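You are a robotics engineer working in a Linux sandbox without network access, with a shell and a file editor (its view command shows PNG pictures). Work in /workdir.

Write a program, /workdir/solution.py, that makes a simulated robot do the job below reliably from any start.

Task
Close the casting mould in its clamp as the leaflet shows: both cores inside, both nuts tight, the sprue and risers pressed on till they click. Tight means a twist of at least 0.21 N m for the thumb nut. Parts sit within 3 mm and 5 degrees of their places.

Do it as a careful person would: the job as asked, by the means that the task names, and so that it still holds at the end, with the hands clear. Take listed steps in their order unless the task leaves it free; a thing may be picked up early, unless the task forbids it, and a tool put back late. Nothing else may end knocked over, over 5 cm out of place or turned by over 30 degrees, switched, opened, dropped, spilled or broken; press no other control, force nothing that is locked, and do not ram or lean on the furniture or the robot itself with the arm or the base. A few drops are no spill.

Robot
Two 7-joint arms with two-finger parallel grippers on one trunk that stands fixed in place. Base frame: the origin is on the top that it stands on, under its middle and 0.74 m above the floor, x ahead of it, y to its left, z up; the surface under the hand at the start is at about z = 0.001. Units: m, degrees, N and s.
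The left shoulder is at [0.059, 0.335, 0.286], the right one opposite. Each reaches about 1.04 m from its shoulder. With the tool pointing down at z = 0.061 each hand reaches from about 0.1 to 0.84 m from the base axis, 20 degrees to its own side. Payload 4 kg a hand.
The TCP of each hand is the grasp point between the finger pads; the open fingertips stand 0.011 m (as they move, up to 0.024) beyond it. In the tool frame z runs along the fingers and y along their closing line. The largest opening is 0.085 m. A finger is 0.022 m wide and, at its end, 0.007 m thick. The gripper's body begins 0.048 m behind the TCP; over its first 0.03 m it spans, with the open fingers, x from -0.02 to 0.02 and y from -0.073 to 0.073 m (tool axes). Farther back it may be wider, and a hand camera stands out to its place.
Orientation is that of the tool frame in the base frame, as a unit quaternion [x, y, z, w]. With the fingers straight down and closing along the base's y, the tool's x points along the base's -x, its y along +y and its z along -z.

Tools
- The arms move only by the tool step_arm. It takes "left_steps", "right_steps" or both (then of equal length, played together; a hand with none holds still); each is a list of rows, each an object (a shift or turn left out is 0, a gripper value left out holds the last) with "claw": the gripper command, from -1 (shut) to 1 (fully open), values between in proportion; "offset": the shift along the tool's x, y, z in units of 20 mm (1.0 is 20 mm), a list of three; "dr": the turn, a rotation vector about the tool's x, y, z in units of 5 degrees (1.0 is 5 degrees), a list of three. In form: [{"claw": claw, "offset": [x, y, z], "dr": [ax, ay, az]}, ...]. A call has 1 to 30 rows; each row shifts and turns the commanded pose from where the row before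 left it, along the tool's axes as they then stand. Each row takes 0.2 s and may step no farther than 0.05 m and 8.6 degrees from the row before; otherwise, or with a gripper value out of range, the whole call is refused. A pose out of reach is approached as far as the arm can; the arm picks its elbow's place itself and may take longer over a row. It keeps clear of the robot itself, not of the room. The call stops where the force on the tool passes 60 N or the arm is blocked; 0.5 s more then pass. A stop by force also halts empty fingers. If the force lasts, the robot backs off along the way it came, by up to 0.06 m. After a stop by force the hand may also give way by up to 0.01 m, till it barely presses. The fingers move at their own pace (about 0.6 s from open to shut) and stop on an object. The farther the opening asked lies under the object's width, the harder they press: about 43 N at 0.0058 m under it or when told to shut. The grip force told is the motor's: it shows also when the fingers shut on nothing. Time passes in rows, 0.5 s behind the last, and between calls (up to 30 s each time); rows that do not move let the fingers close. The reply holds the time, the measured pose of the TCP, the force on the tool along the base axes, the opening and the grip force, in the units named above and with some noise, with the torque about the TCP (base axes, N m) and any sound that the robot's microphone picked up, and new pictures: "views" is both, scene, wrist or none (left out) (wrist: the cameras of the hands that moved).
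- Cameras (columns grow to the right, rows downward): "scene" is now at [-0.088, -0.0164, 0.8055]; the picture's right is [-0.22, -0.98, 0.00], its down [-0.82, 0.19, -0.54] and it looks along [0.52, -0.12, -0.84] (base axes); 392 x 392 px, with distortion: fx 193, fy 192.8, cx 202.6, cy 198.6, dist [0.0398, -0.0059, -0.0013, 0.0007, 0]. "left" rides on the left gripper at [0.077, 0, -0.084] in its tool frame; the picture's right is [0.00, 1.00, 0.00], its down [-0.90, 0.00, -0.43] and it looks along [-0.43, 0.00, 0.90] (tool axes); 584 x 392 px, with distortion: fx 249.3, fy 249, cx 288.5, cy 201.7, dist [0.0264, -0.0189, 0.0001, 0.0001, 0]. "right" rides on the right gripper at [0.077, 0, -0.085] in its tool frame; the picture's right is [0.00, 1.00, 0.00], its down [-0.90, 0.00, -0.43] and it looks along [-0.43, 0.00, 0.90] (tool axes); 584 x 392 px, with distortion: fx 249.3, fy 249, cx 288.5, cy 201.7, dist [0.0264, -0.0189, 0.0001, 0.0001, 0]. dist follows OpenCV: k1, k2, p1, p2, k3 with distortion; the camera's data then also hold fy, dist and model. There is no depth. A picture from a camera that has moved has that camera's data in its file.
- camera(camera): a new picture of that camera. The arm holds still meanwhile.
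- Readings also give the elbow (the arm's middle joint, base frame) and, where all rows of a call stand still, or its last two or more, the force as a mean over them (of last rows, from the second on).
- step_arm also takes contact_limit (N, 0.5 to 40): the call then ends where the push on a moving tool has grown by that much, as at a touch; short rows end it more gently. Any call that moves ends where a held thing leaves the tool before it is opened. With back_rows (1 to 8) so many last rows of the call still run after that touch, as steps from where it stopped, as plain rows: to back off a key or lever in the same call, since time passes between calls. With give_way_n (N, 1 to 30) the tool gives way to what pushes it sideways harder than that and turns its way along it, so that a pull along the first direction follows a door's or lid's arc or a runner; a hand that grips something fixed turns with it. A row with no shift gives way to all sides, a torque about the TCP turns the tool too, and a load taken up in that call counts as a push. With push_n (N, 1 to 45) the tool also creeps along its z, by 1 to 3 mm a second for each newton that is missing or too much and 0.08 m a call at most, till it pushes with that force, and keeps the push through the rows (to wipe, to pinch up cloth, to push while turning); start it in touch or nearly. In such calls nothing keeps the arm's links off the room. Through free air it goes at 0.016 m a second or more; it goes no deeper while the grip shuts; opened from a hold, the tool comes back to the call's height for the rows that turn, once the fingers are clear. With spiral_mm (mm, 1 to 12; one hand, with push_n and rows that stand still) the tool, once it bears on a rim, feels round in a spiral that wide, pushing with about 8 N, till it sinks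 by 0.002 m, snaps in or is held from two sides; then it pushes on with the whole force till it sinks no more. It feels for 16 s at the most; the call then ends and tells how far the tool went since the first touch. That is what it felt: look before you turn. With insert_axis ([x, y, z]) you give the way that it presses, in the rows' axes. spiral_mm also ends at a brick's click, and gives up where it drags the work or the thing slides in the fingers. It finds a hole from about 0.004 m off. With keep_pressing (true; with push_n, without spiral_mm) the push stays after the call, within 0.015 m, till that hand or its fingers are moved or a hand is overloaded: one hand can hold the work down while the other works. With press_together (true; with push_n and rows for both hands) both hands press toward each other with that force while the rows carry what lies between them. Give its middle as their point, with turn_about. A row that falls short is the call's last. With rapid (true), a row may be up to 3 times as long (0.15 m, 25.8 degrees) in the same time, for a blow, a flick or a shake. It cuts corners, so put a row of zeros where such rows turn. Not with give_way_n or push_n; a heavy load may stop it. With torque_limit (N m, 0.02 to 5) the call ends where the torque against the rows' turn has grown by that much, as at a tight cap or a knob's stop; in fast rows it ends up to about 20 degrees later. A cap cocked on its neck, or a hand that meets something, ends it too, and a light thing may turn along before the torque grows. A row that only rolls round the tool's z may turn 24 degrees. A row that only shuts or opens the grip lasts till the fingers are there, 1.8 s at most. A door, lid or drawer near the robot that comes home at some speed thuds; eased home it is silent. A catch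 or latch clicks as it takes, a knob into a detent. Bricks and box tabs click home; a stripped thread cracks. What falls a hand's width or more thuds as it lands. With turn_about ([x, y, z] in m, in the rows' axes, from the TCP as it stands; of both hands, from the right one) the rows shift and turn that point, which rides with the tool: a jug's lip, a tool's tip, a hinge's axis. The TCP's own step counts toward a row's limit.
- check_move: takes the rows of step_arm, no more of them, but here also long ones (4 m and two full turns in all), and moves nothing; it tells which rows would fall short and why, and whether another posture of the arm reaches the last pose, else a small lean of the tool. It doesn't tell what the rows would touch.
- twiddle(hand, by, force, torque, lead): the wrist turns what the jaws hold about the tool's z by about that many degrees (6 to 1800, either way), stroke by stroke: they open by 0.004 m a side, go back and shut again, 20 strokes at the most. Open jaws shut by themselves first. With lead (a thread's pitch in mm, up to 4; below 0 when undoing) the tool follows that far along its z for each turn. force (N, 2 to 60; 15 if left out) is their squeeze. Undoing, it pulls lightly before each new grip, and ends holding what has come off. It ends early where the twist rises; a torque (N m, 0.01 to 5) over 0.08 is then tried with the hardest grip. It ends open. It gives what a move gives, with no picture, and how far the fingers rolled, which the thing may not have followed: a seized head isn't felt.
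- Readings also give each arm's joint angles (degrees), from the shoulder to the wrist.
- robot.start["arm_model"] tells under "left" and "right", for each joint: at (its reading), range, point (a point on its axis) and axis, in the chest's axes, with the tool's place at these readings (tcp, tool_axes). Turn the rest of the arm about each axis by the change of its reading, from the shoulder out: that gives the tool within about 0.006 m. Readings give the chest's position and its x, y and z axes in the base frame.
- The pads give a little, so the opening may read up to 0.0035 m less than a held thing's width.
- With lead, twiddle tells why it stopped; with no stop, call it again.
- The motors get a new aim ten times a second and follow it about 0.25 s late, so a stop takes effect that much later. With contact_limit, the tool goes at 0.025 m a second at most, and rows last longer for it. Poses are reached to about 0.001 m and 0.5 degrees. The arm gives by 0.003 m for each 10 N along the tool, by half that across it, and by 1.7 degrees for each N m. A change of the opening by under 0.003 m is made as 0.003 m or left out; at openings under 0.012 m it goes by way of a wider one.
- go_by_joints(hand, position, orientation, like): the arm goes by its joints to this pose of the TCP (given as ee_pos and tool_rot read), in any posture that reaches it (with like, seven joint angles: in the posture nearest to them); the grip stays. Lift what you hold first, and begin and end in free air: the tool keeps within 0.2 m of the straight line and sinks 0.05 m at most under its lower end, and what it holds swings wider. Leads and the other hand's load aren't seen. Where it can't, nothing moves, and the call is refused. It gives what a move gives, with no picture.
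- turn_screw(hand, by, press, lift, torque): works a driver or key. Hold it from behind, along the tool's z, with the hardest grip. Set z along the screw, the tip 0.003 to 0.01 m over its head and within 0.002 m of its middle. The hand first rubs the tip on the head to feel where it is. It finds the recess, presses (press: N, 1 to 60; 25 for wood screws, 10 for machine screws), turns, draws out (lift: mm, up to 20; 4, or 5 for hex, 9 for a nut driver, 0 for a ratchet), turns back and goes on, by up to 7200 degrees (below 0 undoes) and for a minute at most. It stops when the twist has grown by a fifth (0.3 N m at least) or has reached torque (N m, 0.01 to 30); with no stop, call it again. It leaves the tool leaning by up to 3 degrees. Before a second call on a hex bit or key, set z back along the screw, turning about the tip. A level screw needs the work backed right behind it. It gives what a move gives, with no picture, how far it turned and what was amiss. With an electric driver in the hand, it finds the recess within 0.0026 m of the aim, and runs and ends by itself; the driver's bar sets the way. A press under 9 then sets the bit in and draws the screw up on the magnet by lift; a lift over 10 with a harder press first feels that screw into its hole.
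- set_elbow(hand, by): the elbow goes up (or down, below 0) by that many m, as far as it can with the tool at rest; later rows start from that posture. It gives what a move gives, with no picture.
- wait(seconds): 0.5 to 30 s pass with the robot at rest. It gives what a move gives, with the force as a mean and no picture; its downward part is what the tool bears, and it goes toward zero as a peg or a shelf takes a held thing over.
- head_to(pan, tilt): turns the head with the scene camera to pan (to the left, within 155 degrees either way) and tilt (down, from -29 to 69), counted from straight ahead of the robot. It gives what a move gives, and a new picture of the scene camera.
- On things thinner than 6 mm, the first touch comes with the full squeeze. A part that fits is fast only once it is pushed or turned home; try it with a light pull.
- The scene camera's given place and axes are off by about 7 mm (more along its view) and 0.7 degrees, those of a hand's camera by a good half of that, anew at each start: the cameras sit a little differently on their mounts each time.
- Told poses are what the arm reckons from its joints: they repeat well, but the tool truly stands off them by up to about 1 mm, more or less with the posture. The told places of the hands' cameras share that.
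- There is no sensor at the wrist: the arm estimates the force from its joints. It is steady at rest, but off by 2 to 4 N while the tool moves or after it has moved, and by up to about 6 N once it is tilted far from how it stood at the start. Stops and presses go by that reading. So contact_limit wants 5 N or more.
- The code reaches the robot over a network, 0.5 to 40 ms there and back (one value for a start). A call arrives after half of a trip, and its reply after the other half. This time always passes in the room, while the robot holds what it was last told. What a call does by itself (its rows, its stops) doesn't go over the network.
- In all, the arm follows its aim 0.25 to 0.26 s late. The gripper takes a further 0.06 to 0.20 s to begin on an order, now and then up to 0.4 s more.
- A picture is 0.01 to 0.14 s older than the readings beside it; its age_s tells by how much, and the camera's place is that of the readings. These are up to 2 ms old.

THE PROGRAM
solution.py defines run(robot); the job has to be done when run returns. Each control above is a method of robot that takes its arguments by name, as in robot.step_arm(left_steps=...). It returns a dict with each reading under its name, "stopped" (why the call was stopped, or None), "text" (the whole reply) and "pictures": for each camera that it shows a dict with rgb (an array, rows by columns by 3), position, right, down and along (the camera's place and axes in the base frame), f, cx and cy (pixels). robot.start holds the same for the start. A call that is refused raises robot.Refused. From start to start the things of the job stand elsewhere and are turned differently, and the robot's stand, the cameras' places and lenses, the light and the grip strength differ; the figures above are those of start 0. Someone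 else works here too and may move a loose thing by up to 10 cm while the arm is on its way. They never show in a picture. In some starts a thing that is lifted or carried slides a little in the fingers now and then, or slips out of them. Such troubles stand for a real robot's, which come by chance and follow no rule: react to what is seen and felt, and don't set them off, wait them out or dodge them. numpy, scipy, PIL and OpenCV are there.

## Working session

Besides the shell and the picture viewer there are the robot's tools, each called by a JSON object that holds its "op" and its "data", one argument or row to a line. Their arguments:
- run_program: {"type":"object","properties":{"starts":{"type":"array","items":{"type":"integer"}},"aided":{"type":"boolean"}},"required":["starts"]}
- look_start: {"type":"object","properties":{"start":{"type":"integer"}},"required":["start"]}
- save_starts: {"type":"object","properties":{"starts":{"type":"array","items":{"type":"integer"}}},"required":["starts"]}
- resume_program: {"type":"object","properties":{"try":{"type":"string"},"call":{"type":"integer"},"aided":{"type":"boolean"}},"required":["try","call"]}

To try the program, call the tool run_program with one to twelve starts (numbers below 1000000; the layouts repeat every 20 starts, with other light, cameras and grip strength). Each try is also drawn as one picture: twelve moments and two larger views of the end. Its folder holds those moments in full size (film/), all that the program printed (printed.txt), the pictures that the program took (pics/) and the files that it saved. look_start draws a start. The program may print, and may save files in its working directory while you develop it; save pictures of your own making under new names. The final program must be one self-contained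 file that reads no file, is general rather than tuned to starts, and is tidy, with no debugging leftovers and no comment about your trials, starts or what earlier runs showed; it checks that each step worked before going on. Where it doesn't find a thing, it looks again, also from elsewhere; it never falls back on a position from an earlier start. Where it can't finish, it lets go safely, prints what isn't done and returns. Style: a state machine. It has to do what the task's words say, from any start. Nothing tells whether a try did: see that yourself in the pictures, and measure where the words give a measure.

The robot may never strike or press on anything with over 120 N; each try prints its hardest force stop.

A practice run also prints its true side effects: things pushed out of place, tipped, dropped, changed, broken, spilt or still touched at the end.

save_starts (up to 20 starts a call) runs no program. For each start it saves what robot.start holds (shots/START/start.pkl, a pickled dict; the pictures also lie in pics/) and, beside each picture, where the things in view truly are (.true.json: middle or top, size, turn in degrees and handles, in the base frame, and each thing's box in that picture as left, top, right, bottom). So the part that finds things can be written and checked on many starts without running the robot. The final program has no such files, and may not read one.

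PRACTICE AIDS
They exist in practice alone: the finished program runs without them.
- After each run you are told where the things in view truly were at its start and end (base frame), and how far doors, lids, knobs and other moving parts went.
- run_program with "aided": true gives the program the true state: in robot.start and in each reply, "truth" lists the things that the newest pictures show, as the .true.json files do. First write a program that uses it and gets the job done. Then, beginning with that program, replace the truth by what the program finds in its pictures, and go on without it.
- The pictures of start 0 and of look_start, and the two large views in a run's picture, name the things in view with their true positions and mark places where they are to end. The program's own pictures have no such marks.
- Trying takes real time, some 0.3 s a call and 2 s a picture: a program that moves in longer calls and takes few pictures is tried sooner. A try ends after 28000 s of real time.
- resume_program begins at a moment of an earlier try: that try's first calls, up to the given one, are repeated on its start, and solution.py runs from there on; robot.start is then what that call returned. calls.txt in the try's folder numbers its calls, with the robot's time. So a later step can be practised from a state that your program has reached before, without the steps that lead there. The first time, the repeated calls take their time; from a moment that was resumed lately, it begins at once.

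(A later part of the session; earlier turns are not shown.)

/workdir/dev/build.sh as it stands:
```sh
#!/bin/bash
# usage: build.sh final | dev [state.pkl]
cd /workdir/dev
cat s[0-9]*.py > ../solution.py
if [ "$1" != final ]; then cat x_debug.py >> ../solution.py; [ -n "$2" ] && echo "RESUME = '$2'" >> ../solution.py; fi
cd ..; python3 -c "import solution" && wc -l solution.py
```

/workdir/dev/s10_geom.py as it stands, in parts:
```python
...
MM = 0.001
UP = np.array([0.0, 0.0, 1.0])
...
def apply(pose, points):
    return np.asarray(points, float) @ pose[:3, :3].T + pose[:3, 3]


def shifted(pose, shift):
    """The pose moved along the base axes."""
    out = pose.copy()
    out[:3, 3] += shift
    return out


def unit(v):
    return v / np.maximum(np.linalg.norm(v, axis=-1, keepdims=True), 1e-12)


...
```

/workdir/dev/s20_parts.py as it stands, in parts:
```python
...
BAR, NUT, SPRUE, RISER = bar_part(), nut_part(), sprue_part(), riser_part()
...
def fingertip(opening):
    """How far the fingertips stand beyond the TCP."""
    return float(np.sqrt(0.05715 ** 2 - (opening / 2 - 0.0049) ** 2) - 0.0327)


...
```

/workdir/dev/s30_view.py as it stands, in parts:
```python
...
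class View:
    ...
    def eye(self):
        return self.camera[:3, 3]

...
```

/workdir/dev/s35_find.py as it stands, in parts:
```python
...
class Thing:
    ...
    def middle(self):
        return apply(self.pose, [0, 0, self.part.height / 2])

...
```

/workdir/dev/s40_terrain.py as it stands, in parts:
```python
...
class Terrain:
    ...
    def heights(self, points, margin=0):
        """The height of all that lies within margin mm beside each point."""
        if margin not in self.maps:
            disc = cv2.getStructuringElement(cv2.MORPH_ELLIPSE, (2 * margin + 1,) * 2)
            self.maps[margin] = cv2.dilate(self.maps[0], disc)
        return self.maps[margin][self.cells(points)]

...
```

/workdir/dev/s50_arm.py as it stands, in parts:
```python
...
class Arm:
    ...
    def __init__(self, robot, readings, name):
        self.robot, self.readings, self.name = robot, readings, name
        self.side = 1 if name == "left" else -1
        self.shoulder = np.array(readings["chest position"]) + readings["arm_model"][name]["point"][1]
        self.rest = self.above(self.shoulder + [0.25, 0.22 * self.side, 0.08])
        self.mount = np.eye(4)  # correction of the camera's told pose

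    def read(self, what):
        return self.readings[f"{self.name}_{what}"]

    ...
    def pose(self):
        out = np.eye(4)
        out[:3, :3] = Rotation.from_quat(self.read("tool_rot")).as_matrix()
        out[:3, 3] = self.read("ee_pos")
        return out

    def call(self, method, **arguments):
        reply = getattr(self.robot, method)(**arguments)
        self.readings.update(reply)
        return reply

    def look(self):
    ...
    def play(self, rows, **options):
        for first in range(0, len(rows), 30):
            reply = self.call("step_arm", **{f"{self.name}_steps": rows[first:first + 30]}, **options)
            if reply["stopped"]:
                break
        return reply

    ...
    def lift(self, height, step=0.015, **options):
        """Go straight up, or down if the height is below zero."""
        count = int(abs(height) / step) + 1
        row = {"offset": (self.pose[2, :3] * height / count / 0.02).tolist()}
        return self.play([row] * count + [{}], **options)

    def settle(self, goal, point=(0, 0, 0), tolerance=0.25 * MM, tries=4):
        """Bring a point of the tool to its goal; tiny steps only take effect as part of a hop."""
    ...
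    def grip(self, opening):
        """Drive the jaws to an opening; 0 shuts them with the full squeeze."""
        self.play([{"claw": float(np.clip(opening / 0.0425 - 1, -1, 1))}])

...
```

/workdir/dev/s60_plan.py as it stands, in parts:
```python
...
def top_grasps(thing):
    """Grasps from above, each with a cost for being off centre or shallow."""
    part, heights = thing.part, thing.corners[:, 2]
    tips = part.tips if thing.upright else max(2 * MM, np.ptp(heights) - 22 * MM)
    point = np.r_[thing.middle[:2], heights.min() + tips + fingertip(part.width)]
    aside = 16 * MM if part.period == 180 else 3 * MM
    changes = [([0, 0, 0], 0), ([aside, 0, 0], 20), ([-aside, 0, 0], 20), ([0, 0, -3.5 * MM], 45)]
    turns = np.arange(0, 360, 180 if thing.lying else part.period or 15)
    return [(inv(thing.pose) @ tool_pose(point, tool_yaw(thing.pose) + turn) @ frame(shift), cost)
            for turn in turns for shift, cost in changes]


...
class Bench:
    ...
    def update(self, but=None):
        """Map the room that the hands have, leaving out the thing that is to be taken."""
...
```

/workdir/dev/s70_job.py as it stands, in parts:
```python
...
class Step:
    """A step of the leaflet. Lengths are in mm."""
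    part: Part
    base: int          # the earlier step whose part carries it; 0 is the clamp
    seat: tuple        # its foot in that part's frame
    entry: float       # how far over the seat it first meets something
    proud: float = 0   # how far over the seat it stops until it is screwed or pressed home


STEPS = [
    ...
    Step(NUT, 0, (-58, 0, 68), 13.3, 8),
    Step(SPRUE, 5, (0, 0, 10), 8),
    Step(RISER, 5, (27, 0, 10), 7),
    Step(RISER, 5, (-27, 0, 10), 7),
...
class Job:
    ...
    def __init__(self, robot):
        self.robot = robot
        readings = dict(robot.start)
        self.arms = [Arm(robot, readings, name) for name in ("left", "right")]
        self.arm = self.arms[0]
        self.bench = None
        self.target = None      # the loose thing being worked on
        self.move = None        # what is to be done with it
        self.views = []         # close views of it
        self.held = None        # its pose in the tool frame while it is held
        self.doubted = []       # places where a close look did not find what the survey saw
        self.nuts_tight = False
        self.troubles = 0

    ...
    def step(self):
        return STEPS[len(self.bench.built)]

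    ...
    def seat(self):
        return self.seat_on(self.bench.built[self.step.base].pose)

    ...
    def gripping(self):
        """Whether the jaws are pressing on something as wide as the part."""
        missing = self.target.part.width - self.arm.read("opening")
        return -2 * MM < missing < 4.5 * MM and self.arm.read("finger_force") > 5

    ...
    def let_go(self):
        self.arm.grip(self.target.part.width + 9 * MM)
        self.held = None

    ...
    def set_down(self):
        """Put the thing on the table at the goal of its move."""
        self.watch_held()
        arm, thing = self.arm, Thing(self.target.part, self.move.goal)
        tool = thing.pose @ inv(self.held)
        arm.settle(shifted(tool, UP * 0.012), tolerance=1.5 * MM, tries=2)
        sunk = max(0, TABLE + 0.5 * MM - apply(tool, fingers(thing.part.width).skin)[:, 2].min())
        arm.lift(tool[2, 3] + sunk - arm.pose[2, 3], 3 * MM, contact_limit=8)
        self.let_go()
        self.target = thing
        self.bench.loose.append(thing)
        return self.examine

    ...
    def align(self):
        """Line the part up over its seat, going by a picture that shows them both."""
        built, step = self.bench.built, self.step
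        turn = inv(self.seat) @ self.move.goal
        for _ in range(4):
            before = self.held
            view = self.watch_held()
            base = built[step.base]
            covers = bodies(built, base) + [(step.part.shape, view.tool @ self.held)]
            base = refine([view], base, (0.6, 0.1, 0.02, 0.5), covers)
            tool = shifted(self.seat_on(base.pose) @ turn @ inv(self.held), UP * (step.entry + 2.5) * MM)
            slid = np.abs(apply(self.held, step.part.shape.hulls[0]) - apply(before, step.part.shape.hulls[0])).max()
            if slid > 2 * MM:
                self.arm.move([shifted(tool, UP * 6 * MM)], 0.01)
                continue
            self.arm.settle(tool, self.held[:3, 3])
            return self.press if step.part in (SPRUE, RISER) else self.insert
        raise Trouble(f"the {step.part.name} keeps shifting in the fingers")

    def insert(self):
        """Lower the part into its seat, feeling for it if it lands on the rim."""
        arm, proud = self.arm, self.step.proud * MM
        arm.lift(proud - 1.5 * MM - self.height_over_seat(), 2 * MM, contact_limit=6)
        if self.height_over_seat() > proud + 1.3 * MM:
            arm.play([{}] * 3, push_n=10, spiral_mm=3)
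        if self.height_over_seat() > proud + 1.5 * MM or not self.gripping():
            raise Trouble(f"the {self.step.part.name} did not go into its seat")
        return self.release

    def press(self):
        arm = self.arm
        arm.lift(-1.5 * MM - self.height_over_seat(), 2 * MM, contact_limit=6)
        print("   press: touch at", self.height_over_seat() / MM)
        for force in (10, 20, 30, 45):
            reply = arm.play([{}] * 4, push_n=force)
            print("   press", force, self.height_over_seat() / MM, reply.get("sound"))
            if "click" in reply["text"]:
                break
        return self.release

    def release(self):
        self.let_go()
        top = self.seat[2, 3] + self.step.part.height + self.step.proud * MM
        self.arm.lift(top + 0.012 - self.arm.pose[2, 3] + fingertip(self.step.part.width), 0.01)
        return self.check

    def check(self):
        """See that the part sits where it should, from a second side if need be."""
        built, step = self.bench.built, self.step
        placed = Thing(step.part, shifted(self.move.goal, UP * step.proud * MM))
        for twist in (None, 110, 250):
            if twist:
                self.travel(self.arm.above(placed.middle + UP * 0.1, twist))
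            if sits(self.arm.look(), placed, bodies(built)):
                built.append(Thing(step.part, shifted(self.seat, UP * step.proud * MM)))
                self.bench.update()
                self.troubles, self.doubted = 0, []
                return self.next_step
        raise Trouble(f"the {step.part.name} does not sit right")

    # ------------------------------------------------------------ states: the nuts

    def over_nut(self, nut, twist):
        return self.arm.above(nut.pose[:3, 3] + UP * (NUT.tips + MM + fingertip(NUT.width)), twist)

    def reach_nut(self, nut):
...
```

View /workdir/runs/014_start0/film.png

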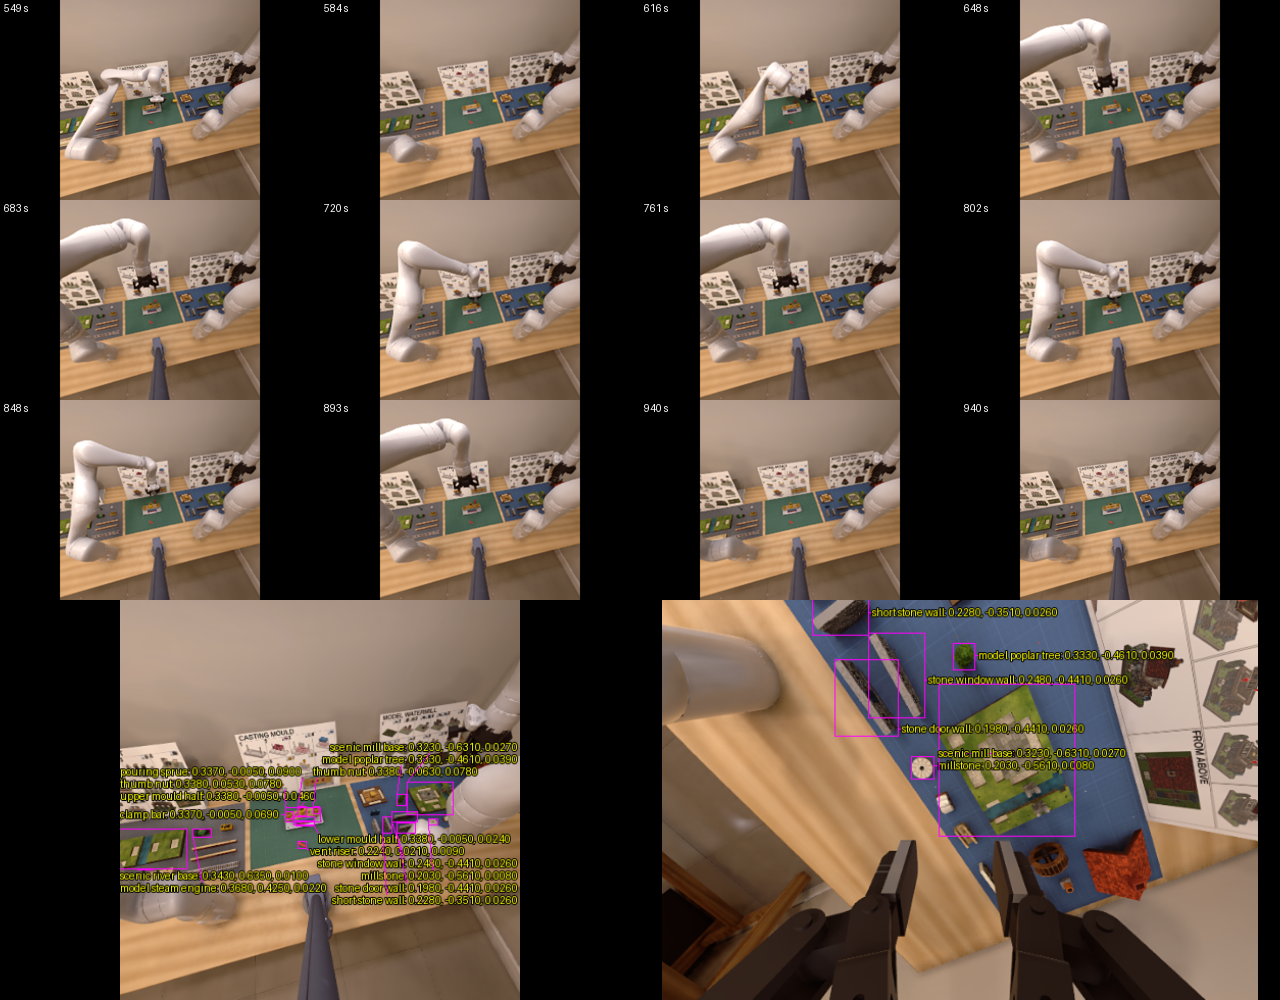

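```bash
cd /workdir/dev && python3 - <<'E'
import re
def sub(f,a,b,n=1):
    s=open(f).read(); assert s.count(a)>=1,(f,a); open(f,'w').write(s.replace(a,b,n))
sub('s60_plan.py','''    point = np.r_[thing.middle[:2], heights.min() + tips + fingertip(part.width)]
''','''    waist = apply(thing.pose, [0, 0, 0.63 * part.height])
    point = np.r_[waist[:2], heights.min() + tips + fingertip(part.width)]
''')
sub('s50_arm.py','''        self.mount = np.eye(4)  # correction of the camera's told pose
''','''        self.mount = np.eye(4)  # correction of the camera's told pose
        self.clicked = False    # whether a click was heard since this was last cleared
''')
sub('s50_arm.py','''        self.readings.update(reply)
''','''        self.readings.update(reply)
        self.clicked |= any(sound in str(reply.get("heard")) for sound in ("snap", "click"))
''')
sub('s70_job.py','return -2 * MM < missing < 4.5 * MM and','return -3.5 * MM < missing < 4.5 * MM and')
sub('s70_job.py','''            return self.press if step.part in (SPRUE, RISER) else self.insert
''','''            return self.insert
''')
s=open('s70_job.py').read()
a=s.index('    def press(self):'); b=s.index('    def release(self):')
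s=s[:a]+s[b:]
s=s.replace('''        self.arm.lift(top + 0.012 - self.arm.pose[2, 3] + fingertip(self.step.part.width), 0.01)
        return self.check
''','''        self.arm.lift(top + 0.012 - self.arm.pose[2, 3] + fingertip(self.step.part.width), 0.01)
        return self.press if self.step.clicks and not self.arm.clicked else self.check

    def press(self):
        """Press on the part's top with the fingertips, ever harder, until it clicks."""
        arm, part = self.arm, self.step.part
        opening = part.width - 15 * MM if part is SPRUE else 0
        outward = unit(self.seat[:3, 3] - self.bench.built[0].pose[:3, 3] + UP) * [1, 1, 0]
        top = shifted(arm.pose, np.r_[(self.seat[:2, 3] - arm.pose[:2, 3]), 0] + np.round(unit(outward) * (part is RISER), 3) * 2.5 * MM)
        top[2, 3] = self.seat[2, 3] + part.height + fingertip(opening)
        arm.grip(opening)
        arm.settle(shifted(top, UP * 8 * MM), tolerance=0.6 * MM, tries=2)
        arm.lift(-10 * MM, 2 * MM, contact_limit=6)
        print("   touch", (arm.pose[2, 3] - top[2, 3]) / MM)
        for force in (15, 25, 35, 45):
            if not arm.clicked:
                reply = arm.play([{}] * 3, push_n=force)
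                print("   press", force, (arm.pose[2, 3] - top[2, 3]) / MM, reply.get("heard"), [k for k in reply if not k.startswith(("left", "right"))])
        arm.lift(0.02, 0.01)
        arm.grip(part.width + 9 * MM)
        return self.check
''')
s=s.replace('''        arm, proud = self.arm, self.step.proud * MM
''','''        arm, proud = self.arm, self.step.proud * MM
        arm.clicked = False
''')
s=s.replace('''    proud: float = 0   # how far over the seat it stops until it is screwed or pressed home
''','''    proud: float = 0   # how far over the seat it stops until it is screwed or pressed home
    clicks: bool = False
''')
s=s.replace('(0, 0, 10), 8),','(0, 0, 10), 8, 1, True),').replace('27, 0, 10), 7),','27, 0, 10), 7, 1, True),')
s=s.replace('''            self.let_go()
        self.arm.lift(0.04)
''','''            self.held = None
        self.arm.grip(self.arm.read("opening") + 9 * MM)
        self.arm.lift(0.04)
''')
open('s70_job.py','w').write(s)
E
./build.sh dev /workdir/dev/st012.pkl
```

```text
1550 solution.py
```

{"op": "resume_program", "data": {
  "try": "runs/012_start0",
  "call": 422
}}

```text
start 0: the program ran to its end; ended at 968 s after 285 calls; force stops 0; side effects: none; picture: runs/015_start0/film.png
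truly, at the start (base frame, m): lower mould half middle [0.232, 0.109, 0.014], turned -102.0 degrees; window core middle [0.329, 0.09, 0.014], turned -66.0 degrees; window core middle [0.284, -0.008, 0.014], turned -108.0 degrees; upper mould half middle [0.375, 0.165, 0.016], turned 159.0 degrees; clamp bar middle [0.216, -0.109, 0.011], turned 13.0 degrees; thumb nut middle [0.235, -0.205, 0.01], turned 119.0 degrees; vent riser middle [0.224, 0.021, 0.009], turned -132.0 degrees; thumb nut middle [0.433, -0.127, 0.01], turned -89.0 degrees; vent riser middle [0.419, -0.052, 0.009], turned 176.0 degrees; pouring sprue middle [0.383, -0.233, 0.017], turned -103.0 degrees; mould leaflet middle [0.592, -0.005, 0.133], turned -90.0 degrees; model coal wagon middle [0.368, 0.325, 0.016], turned -94.0 degrees; model railway signal middle [0.443, 0.349, 0.028], turned -90.0 degrees; loft floor middle [0.393, -0.346, 0.019], turned -87.0 degrees; sluice gate middle [0.298, -0.326, 0.022], turned -94.0 degrees; short stone wall middle [0.228, -0.301, 0.026], turned 0.0 degrees
truly, at the end (base frame, m): lower mould half middle [0.338, -0.005, 0.024], turned -90.0 degrees; upper mould half middle [0.338, -0.005, 0.046], turned -91.0 degrees; clamp bar middle [0.338, -0.004, 0.069], turned 90.0 degrees; thumb nut middle [0.338, 0.053, 0.078], turned -129.0 degrees; vent riser middle [0.208, -0.024, 0.019], turned 67.0 degrees; thumb nut middle [0.338, -0.063, 0.078], turned -160.0 degrees; vent riser middle [0.337, 0.023, 0.087], turned 141.0 degrees; pouring sprue middle [0.338, -0.004, 0.09], turned -15.0 degrees; model poplar tree middle [0.333, -0.461, 0.039], turned -85.0 degrees; stone window wall middle [0.248, -0.441, 0.026], turned -92.0 degrees; scenic mill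 base middle [0.323, -0.631, 0.027], turned -90.0 degrees; scenic river base middle [0.343, 0.635, 0.01], turned -90.0 degrees; model steam engine middle [0.368, 0.425, 0.022], turned -85.0 degrees; millstone middle [0.203, -0.561, 0.008], turned -90.0 degrees; stone door wall middle [0.198, -0.441, 0.026], turned -88.0 degrees; viaduct deck middle [0.213, 0.635, 0.013], turned -90.0 degrees
] change [0.08 0.06 0.11] [-0.04 -0.22  0.  ] v053
 910.1 align r riser
 910.1     held 0.07 [ 2.67  0.16 42.65] change [-0.07  0.05 -0.01] [0.   0.09 0.  ] v054
align: cannot make out how the riser sits in the fingers
 910.1 recover r riser
 911.3 carry r riser
 912.5     held 0.50 [ 2.54  0.18 42.67] change [-0.13  0.02  0.02] [-0.03 -0.06 -0.  ] v055
 914.7 align r riser
 914.7     held 0.08 [ 2.91  0.28 42.76] change [0.37 0.1  0.09] [0.   0.04 0.  ] v056
align: cannot make out how the riser sits in the fingers
 914.7 recover r riser
 915.9 carry r riser
 917.0     held 0.52 [ 2.98  0.35 42.81] change [0.07 0.08 0.05] [-0.03  0.02  0.  ] v057
 920.4 set_down r riser
 920.4     held 0.51 [ 2.53  0.01 42.81] change [-0.45 -0.34  0.  ] [ 0.07 -0.24 -0.02] v058
 922.4       {'contact_limit': 8} [208.1 -23.1 44.9] y-90.4 l179.6 F [0.2, 1.5, -0.4] T [-0.27, 0.18, -0.06] op 0.0115 42.7 
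 923.3 examine r riser
 926.4     target 0.79 [208.3 -20.3 2.2] y0.0 l0.1 plan r cost 41 op 27 tw 206>222 tilt 0 seat cpu 1.5 v059
 926.4 approach r riser
 930.0     fit riser 0.92 [208.1 -20.5 2.2] y-0.2 l0.1 moved [-0.19 -0.24  0.02] v060
 930.0     fit riser 0.83 [208.2 -20.3 2.7] y-0.4 l0.1 moved [0.1  0.28 0.47] v060
 931.4 grasp r riser
 933.3       {'contact_limit': 9} [208.2 -23.8 45.5] y-90.2 l179.8 F [0.8, 1.9, -0.4] T [-0.37, 0.33, 0.03] op 0.0265 0.0 
 934.4 carry r riser
 935.5     held 0.66 [ 8.13 -0.4  33.42] change [ 4.59 -0.4  -9.5 ] [-0.06 -7.52 -0.08] v061
 939.4 align r riser
 939.4     held 0.37 [ 8.11 -0.36 33.36] change [-0.01  0.04 -0.06] [-0.01  0.23  0.  ] v062
 939.4     fit clamp 0.00 [337.9 -4.3 59.5] y89.9 l0.3 moved [ 0.32 -0.22 -0.02] v062
 945.0 insert r riser
 946.2       {'contact_limit': 6} [339.0 -44.5 112.2] y-90.1 l172.5 F [-0.7, -1.5, 5.8] T [-0.11, 0.34, -0.04] op 0.0115 43.1 stopped in row 3 (right hand): the force on the tool changed by as much as was asked
 954.1       {'push_n': 10, 'spiral_mm': 3} [337.2 -38.3 107.2] y-90.8 l173.4 F [-0.4, 1.6, 2.3] T [-0.48, 0.08, -0.03] op 0.0112 43.5 the right tool went since the first touch: [-0.0018, 0.0063, -0.005] | stopped in row 3 (right hand): it sank and bears again, or is held from two sides
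insert: the riser did not go into its seat
 954.1 give_up r riser
 959.3       {'contact_limit': 8} [208.4 -32.0 39.0] y-90.5 l172.9 F [0.1, 0.2, 1.3] T [-0.21, 0.22, 0.02] op 0.0112 42.4 stopped in row 7 (right hand): the force on the tool changed by as much as was asked
Not done: riser not fitted
```

```bash
cd /workdir && cut -c1-230 runs/015_start0/printed.txt | head -150
```

```text
 636.1 survey l sprue
 646.3     loose sprue 0.92 (298 -155) l0, riser 0.90 (419 -52) l94, riser 0.57 (224 21) l94 cpu 0.9
 646.3 examine l sprue
 650.9     target 0.86 [297.5 -154.2 2.1] y-0.2 l0.0 plan l cost 2 op 43 tw 199>201 tilt 0 seat cpu 1.2 v001
 650.9 approach l sprue
 654.2     fit sprue 0.87 [297.4 -154.3 2.4] y0.0 l0.0 moved [-0.06 -0.15  0.28] v002
 654.2     fit sprue 0.85 [297.5 -154.3 2.7] y-0.4 l0.0 moved [0.08 0.08 0.28] v002
 654.2 grasp l sprue
 656.2       {'contact_limit': 9} [297.6 -153.6 43.9] y-225.3 l179.7 F [1.3, 0.3, -2.0] T [-0.03, 0.3, 0.19] op 0.0432 0.0 
 657.9 carry l sprue
 659.0     held 0.57 [ 0.23 -0.71 41.5 ] change [-0.02 -0.7   0.07] [ 0.05  0.54 -0.  ] v003
 662.4 align l sprue
 662.4     held 0.39 [ 0.73 -1.19 41.69] change [ 0.5  -0.48  0.2 ] [ 0.07 -0.16 -0.  ] v004
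 662.4     fit clamp 0.00 [338.0 -3.5 59.5] y-269.6 l0.3 moved [ 0.45  0.57 -0.  ] v004
 667.9 insert l sprue
 669.9       {'contact_limit': 6} [337.2 -4.4 113.0] y-210.0 l179.8 F [2.1, 0.7, 1.1] T [0.03, 0.46, 0.02] op 0.028 42.8 stopped in row 7 (left hand): the force on the tool changed by as much as was asked
 669.9     over seat 1.78
 669.9 release l sprue
 672.4 press l sprue
 678.0       {'contact_limit': 6} [337.9 -4.2 135.5] y-210.0 l179.8 F [0.9, -1.1, 0.0] T [0.34, 0.15, 0.07] op 0.014 0.9 stopped in row 7 (left hand): the force on the tool changed by as much as was asked
   touch 1.5631567040052252
 679.2       {'push_n': 15} [338.3 -4.6 133.8] y-210.0 l179.8 F [-1.1, 2.2, 15.6] T [0.41, 0.34, 0.12] op 0.014 0.2 
   press 15 -0.13684329599478184 None ['stopped', 'text', 't', 'chest position', 'chest axes', 'head pan, tilt', 'pictures']
 680.3       {'push_n': 25} [338.2 -4.4 133.7] y-210.0 l179.8 F [-3.0, 5.1, 27.4] T [0.47, 0.45, 0.15] op 0.0145 2.0 heard: snap
   press 25 -0.23684329599477083 snap ['stopped', 'text', 't', 'chest position', 'chest axes', 'head pan, tilt', 'heard', 'pictures']
 682.7 check l sprue
 682.7     fit sprue 0.68 [338.0 -3.6 70.4] y15.0 l0.7 moved [ 0.35  0.5  -0.1 ] v005
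 682.7 survey l riser
 686.6     loose riser 0.84 (419 -52) l94, riser 0.57 (224 21) l94 cpu 0.5
 686.6 examine l riser
 686.6       cannot right
 693.7     target 0.91 [436.3 -52.6 10.6] y-183.9 l93.8 plan l cost 85 op 27 tw 44>96 tilt 0 [292.4 195.0 10.5] y-120.0 l93.8 cpu 0.8 v007
 693.7 approach l riser
 696.7     fit riser 0.90 [436.8 -52.5 10.6] y-182.7 l93.8 moved [ 0.46 -0.18  0.04] v008
 696.7     fit riser 0.91 [436.2 -52.6 11.3] y-183.7 l93.8 moved [-0.6   0.19  0.69] v008
 698.1 grasp l riser
 699.8       {'contact_limit': 9} [415.1 -50.9 29.1] y-3.6 l179.8 F [2.4, 0.6, -1.0] T [-0.01, 0.36, 0.06] op 0.0265 0.1 
 700.9 carry l riser
 702.1     held 0.34 [-20.93   0.36  17.8 ] change [0.12 0.36 0.09] [-0.01  0.04 -0.05] v009
 706.5 set_down l riser
 706.5     held 0.31 [-21.53   0.23  17.72] change [-0.6  -0.13 -0.08] [ 0.01  0.08 -0.09] v010
 709.8       {'contact_limit': 8} [282.1 176.0 28.6] y59.7 l179.8 F [1.5, 1.6, -0.6] T [-0.17, 0.34, 0.14] op 0.012 43.4 
 710.7 examine l riser
 710.7       cannot right
 710.7       cannot right
 710.7       cannot right
 710.7       cannot right
 710.7       cannot right
 710.7       cannot right
 710.7       cannot right
 710.7       cannot right
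 710.7       cannot right
 710.7       cannot right
 710.7       cannot right
 710.7       cannot right
 714.8       cannot right
 714.8       cannot right
 714.8       cannot right
 714.8       cannot right
 714.8       cannot right
 714.8     target 0.95 [292.5 195.1 10.7] y-119.6 l93.8 plan r cost 90 op 27 tw 170>212 tilt 45 [208.0 -44.4 2.0] y-60.0 l0.0 cpu 1.4 v011
 714.8 approach l riser
 729.2     fit riser 0.91 [291.9 194.2 10.6] y-120.1 l93.8 moved [-0.67 -0.83 -0.14] v012
 729.2     fit riser 0.72 [292.0 194.3 10.5] y-119.9 l93.8 moved [ 0.07  0.01 -0.1 ] v012
 730.6 grasp r riser
 732.3       {'contact_limit': 9} [274.1 163.5 28.6] y-119.7 l135.2 F [0.5, 1.2, 1.1] T [-0.46, 0.33, 0.16] op 0.0265 0.0 
 733.4 carry r riser
 734.5     held 0.76 [12.39 -0.15 38.08] change [-0.24 -0.15  0.06] [ 0.   -0.24  0.03] v013
 740.4 set_down r riser
 740.4     held 0.63 [12.07  0.51 38.2 ] change [-0.33  0.66  0.12] [-0.13 -0.19  0.1 ] v014
 742.1       {'contact_limit': 8} [197.7 -27.2 36.8] y-60.1 l131.6 F [1.2, 2.8, -0.7] T [-0.46, 0.13, -0.19] op 0.0115 42.8 
 743.1 examine r riser
 747.7     target 0.77 [208.3 -44.7 2.2] y0.1 l0.1 plan r cost 42 op 27 tw 207>217 tilt 0 seat cpu 1.3 v015
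 747.7 approach r riser
 751.1     fit riser 0.96 [208.2 -44.8 2.2] y-0.0 l0.1 moved [-0.15 -0.01  0.06] v016
 751.1     fit riser 0.86 [208.2 -44.7 2.4] y-0.3 l0.1 moved [0.05 0.07 0.14] v016
 752.5 grasp r riser
 754.4       {'contact_limit': 9} [208.5 -41.3 45.3] y-90.2 l179.9 F [1.2, 1.5, -0.6] T [-0.36, 0.32, -0.06] op 0.0265 0.0 
 755.5 carry r riser
 756.6     held 0.36 [-3.24  0.06 42.82] change [ 0.19  0.06 -0.  ] [ 0.04  0.28 -0.01] v017
 760.3 align r riser
 760.3     held 0.41 [-3.21 -0.2  42.82] change [ 0.03 -0.25  0.01] [0.11 0.07 0.01] v018
 760.3     fit clamp 0.00 [337.2 -4.5 59.5] y-269.9 l0.3 moved [-0.35 -0.43  0.  ] v018
 766.0 insert r riser
 767.7       {'contact_limit': 6} [337.2 25.9 114.0] y-90.2 l179.5 F [1.9, 2.0, 1.0] T [-0.23, 0.27, 0.01] op 0.0125 42.8 
 767.7     over seat 1.79
 767.7 release r riser
 769.9 press r riser
 774.4       {'contact_limit': 6} [337.5 26.5 128.9] y-90.2 l179.2 F [0.7, 0.6, 1.4] T [-0.32, 0.31, -0.01] op 0.0 32.9 stopped in row 7 (right hand): the force on the tool changed by as much as was asked
   touch 1.2517779427420328
 775.5       {'push_n': 15} [338.3 27.7 127.2] y-90.2 l179.2 F [0.6, -1.7, 13.7] T [-0.32, 0.34, -0.1] op 0.0 32.9 
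   press 15 -0.4482220572579465 None ['stopped', 'text', 't', 'chest position', 'chest axes', 'head pan, tilt', 'pictures']
 776.6       {'push_n': 25} [338.2 27.2 127.5] y-90.2 l179.2 F [-3.2, -4.3, 26.6] T [-0.5, 0.31, -0.17] op 0.0 32.6 heard: snap
   press 25 -0.1482220572579518 snap ['stopped', 'text', 't', 'chest position', 'chest axes', 'head pan, tilt', 'heard', 'pictures']
 779.0 check r riser
 779.0     fit riser 0.84 [337.7 23.3 70.4] y-0.0 l0.4 moved [ 0.29  0.23 -0.03] v019
 779.0 survey r riser
 784.3     loose riser 0.69 (224 21) l94, riser 0.28 (344 18) l0 cpu 0.4
 784.3 examine r riser
 788.8     target 0.92 [235.7 33.3 10.6] y-132.3 l93.8 plan r cost 35 op 27 tw 162>174 tilt 0 [292.4 195.0 10.5] y-120.0 l93.8 cpu 0.8 v021
 788.8 approach r riser
 792.2     fit riser 0.93 [235.6 33.4 10.7] y-132.3 l93.8 moved [-0.11  0.12  0.15] v022
 792.2     fit riser 0.92 [235.7 33.4 10.8] y-132.3 l93.8 moved [ 0.09 -0.05  0.08] v022
 792.2 grasp r riser
 794.0       {'contact_limit': 9} [220.7 17.2 28.4] y-132.2 l179.7 F [1.6, 1.1, 0.5] T [-0.33, 0.27, -0.06] op 0.0265 0.1 
 795.1 carry r riser
 796.2     held 0.97 [21.83  0.23 17.12] change [-0.05  0.23 -0.48] [0.   0.85 0.14] v023
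 798.5 set_down r riser
 798.5     held 0.85 [21.5  -0.08 16.68] change [-0.33 -0.31 -0.44] [ 0.01  0.39 -0.04] v024
 800.2       {'contact_limit': 8} [281.8 176.4 28.4] y-120.0 l179.0 F [0.0, 0.1, 3.0] T [-0.5, 0.02, 0.07] op 0.012 43.1 
 801.2 examine r riser
 804.0     target 0.88 [293.9 193.3 10.3] y-121.0 l93.8 plan r cost 34 op 27 tw 167>195 tilt 45 [208.1 -19.4 2.0] y-90.0 l0.0 cpu 0.6 v025
 804.0 approach r riser
 808.0     fit riser 0.94 [293.8 193.5 10.4] y-121.0 l93.8 moved [-0.09  0.21  0.03] v026
 808.0     fit riser 0.88 [293.9 193.3 10.6] y-121.2 l93.8 moved [ 0.03 -0.1   0.25] v026
 808.0 grasp r riser
 809.8       {'contact_limit': 9} [275.0 162.5 29.6] y-121.0 l135.3 F [0.5, 2.4, 0.8] T [-0.53, 0.48, -0.11] op 0.0267 0.0 
 810.9 carry r riser
 812.0     held 0.76 [11.74 -0.07 38.98] change [-0.43 -0.07 -0.03] [-0.   -0.27  0.03] v027
 817.0 set_down r riser
 817.0     held 0.70 [11.8   0.32 39.24] change [0.06 0.39 0.26] [-0.08 -0.24  0.05] v028
 820.4       {'contact_limit': 8} [207.8 2.3 36.9] y-90.1 l131.6 F [0.7, 2.4, -0.4] T [-0.47, -0.14, -0.07] op 0.0115 43.4 
 821.3 examine r riser
 825.7     target 0.79 [208.2 -19.4 2.1] y0.4 l0.1 plan r cost 41 op 27 tw 206>222 tilt 0 seat cpu 1.3 v029
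 825.7 approach r riser
 828.9     fit riser 0.93 [208.3 -19.4 2.1] y0.2 l0.1 moved [ 0.14 -0.    0.06] v030
 828.9     fit riser 0.86 [208.2 -19.4 2.2] y0.4 l0.1 moved [-0.07  0.04  0.1 ] v030
 830.3 grasp r riser
 832.2       {'contact_limit': 9} [208.2 -22.3 44.7] y-89.6 l179.8 F [1.2, 1.6, 0.3] T [-0.42, 0.29, -0.05] op 0.0265 0.1 
 833.4 carry r riser
 834.5     held 0.55 [ 3.44 -0.07 42.44] change [ 0.46 -0.08 -0.  ] [ 0.09  0.41 -0.  ] v031
 838.1 align r riser
 838.1     held 0.07 [ 3.36 -0.02 42.43] change [-0.08  0.05 -0.02] [0.   0.07 0.  ] v032
align: cannot make out how the riser sits in the fingers
 838.1 recover r riser
 839.3 carry r riser
 840.4     held 0.55 [ 3.37 -0.09 42.5 ] change [ 0.01 -0.07  0.07] [ 0.01 -0.14 -0.  ] v033
 842.6 align r riser
 842.6     held 0.08 [ 3.03 -0.03 42.42] change [-0.34  0.07 -0.08] [0.   0.13 0.  ] v034
align: cannot make out how the riser sits in the fingers
 842.6 recover r riser
 843.8 carry r riser
 844.9     held 0.53 [ 3.51 -0.03 42.56] change [ 0.48 -0.01  0.14] [ 0.   -0.05 -0.  ] v035
 847.0 align r riser
 847.0     held 0.08 [ 3.19  0.07 42.48] change [-0.32  0.1  -0.08] [0.   0.14 0.01] v036
align: cannot make out how the riser sits in the fingers
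 847.0 recover r riser
 848.2 carry r riser
 849.4     held 0.51 [ 2.74  0.08 42.46] change [-0.45  0.01 -0.02] [ 0.01 -0.13  0.  ] v037
 852.8 set_down r riser
```

```bash
cd /workdir/runs/015_start0 && python3 /workdir/dev/show.py v003* v004* v009* v017* v018* v031* v032* v061* v062* v013* v023* v021* -c 4 -s 330 -p 45; cut -c1-230 printed.txt | sed -n 150,215p
```

```text
 852.8 set_down r riser
 852.8     held 0.59 [ 8.19 -0.16 32.29] change [  5.44  -0.25 -10.17] [-0.12 -8.23 -0.07] v038
 855.7       {'contact_limit': 8} [208.8 -30.5 44.8] y-89.4 l172.4 F [-0.1, 0.5, -1.1] T [-0.22, 0.09, -0.06] op 0.0112 42.4 stopped in row 3 (right hand): the force on the tool changed by as much as was asked
 856.6 examine r riser
 859.3     target 0.73 [208.9 -21.3 2.2] y0.1 l0.1 plan r cost 41 op 27 tw 206>222 tilt 0 seat cpu 1.4 v039
 859.3 approach r riser
 862.6     fit riser 0.93 [208.7 -21.6 2.3] y-0.2 l0.1 moved [-0.22 -0.32  0.03] v040
 862.6     fit riser 0.84 [208.8 -21.3 2.8] y-0.5 l0.1 moved [0.09 0.36 0.56] v040
 865.3 grasp r riser
 867.2       {'contact_limit': 9} [208.5 -23.4 45.8] y-90.6 l179.9 F [-0.4, 0.5, 0.2] T [-0.22, -0.01, 0.02] op 0.0265 0.1 
 868.3 carry r riser
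 869.5     held 0.48 [ 1.84  0.03 42.86] change [-0.32  0.03 -0.02] [ 0.05 -0.05  0.  ] v041
 873.1 align r riser
 873.1     held 0.08 [ 1.78  0.17 42.86] change [-0.06  0.14 -0.01] [0.01 0.1  0.  ] v042
align: cannot make out how the riser sits in the fingers
 873.1 recover r riser
 874.3 carry r riser
 875.5     held 0.50 [ 2.04  0.02 42.96] change [ 0.26 -0.14  0.1 ] [ 0.04 -0.1  -0.  ] v043
 877.7 align r riser
 877.7     held 0.06 [ 1.94  0.07 42.94] change [-0.1   0.04 -0.02] [0.   0.07 0.  ] v044
align: cannot make out how the riser sits in the fingers
 877.7 recover r riser
 878.9 carry r riser
 880.0     held 0.52 [ 1.85 -0.26 42.98] change [-0.09 -0.33  0.04] [ 0.07 -0.1  -0.01] v045
 882.2 align r riser
 882.2     held 0.08 [ 2.11 -0.23 43.05] change [0.26 0.03 0.07] [ 0.   -0.05  0.  ] v046
align: cannot make out how the riser sits in the fingers
 882.2 recover r riser
 883.5 carry r riser
 884.6     held 0.50 [ 1.93  0.11 43.04] change [-0.18  0.34 -0.01] [-0.06  0.08  0.01] v047
 888.0 set_down r riser
 888.0     held 0.43 [ 1.86 -0.18 43.04] change [-0.08 -0.29  0.  ] [ 0.08  0.11 -0.01] v048
 889.8       {'contact_limit': 8} [208.9 -22.5 46.0] y-90.6 l179.8 F [-0.6, 1.7, 1.8] T [-0.44, -0.01, 0.01] op 0.0115 43.1 
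 890.7 examine r riser
 893.5     target 0.81 [209.0 -21.0 2.2] y0.3 l0.0 plan r cost 41 op 27 tw 206>222 tilt 0 seat cpu 1.3 v049
 893.5 approach r riser
 896.7     fit riser 0.93 [208.7 -20.9 2.2] y0.0 l0.0 moved [-0.29  0.13  0.03] v050
 896.7     fit riser 0.87 [208.8 -21.0 2.1] y-0.4 l0.0 moved [ 0.11 -0.12 -0.15] v050
 898.1 grasp r riser
 900.0       {'contact_limit': 9} [208.5 -24.1 44.6] y-90.4 l179.8 F [0.3, 1.0, 0.0] T [-0.24, 0.17, -0.12] op 0.0265 0.0 
 900.9 carry r riser
 902.0     held 0.57 [ 3.23  0.1  42.69] change [0.3  0.1  0.06] [-0.04  0.12  0.01] v051
 905.6 align r riser
 905.6     held 0.09 [ 2.66  0.04 42.54] change [-0.58 -0.05 -0.14] [-0.    0.13 -0.  ] v052
align: cannot make out how the riser sits in the fingers
 905.6 recover r riser
 906.8 carry r riser
 907.9     held 0.47 [ 2.74  0.11 42.66] change [0.08 0.06 0.11] [-0.04 -0.22  0.  ] v053
 910.1 align r riser
 910.1     held 0.07 [ 2.67  0.16 42.65] change [-0.07  0.05 -0.01] [0.   0.09 0.  ] v054
align: cannot make out how the riser sits in the fingers
 910.1 recover r riser
 911.3 carry r riser
 912.5     held 0.50 [ 2.54  0.18 42.67] change [-0.13  0.02  0.02] [-0.03 -0.06 -0.  ] v055
 914.7 align r riser
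 914.7     held 0.08 [ 2.91  0.28 42.76] change [0.37 0.1  0.09] [0.   0.04 0.  ] v056
align: cannot make out how the riser sits in the fingers
 914.7 recover r riser
 915.9 carry r riser
 917.0     held 0.52 [ 2.98  0.35 42.81] change [0.07 0.08 0.05] [-0.03  0.02  0.  ] v057
 920.4 set_down r riser
 920.4     held 0.51 [ 2.53  0.01 42.81] change [-0.45 -0.34  0.  ] [ 0.07 -0.24 -0.02] v058
 922.4       {'contact_limit': 8} [208.1 -23.1 44.9] y-90.4 l179.6 F [0.2, 1.5, -0.4] T [-0.27, 0.18, -0.06] op 0.0115 42.7 
 923.3 examine r riser
 926.4     target 0.79 [208.3 -20.3 2.2] y0.0 l0.1 plan r cost 41 op 27 tw 206>222 tilt 0 seat cpu 1.5 v059
 926.4 approach r riser
```

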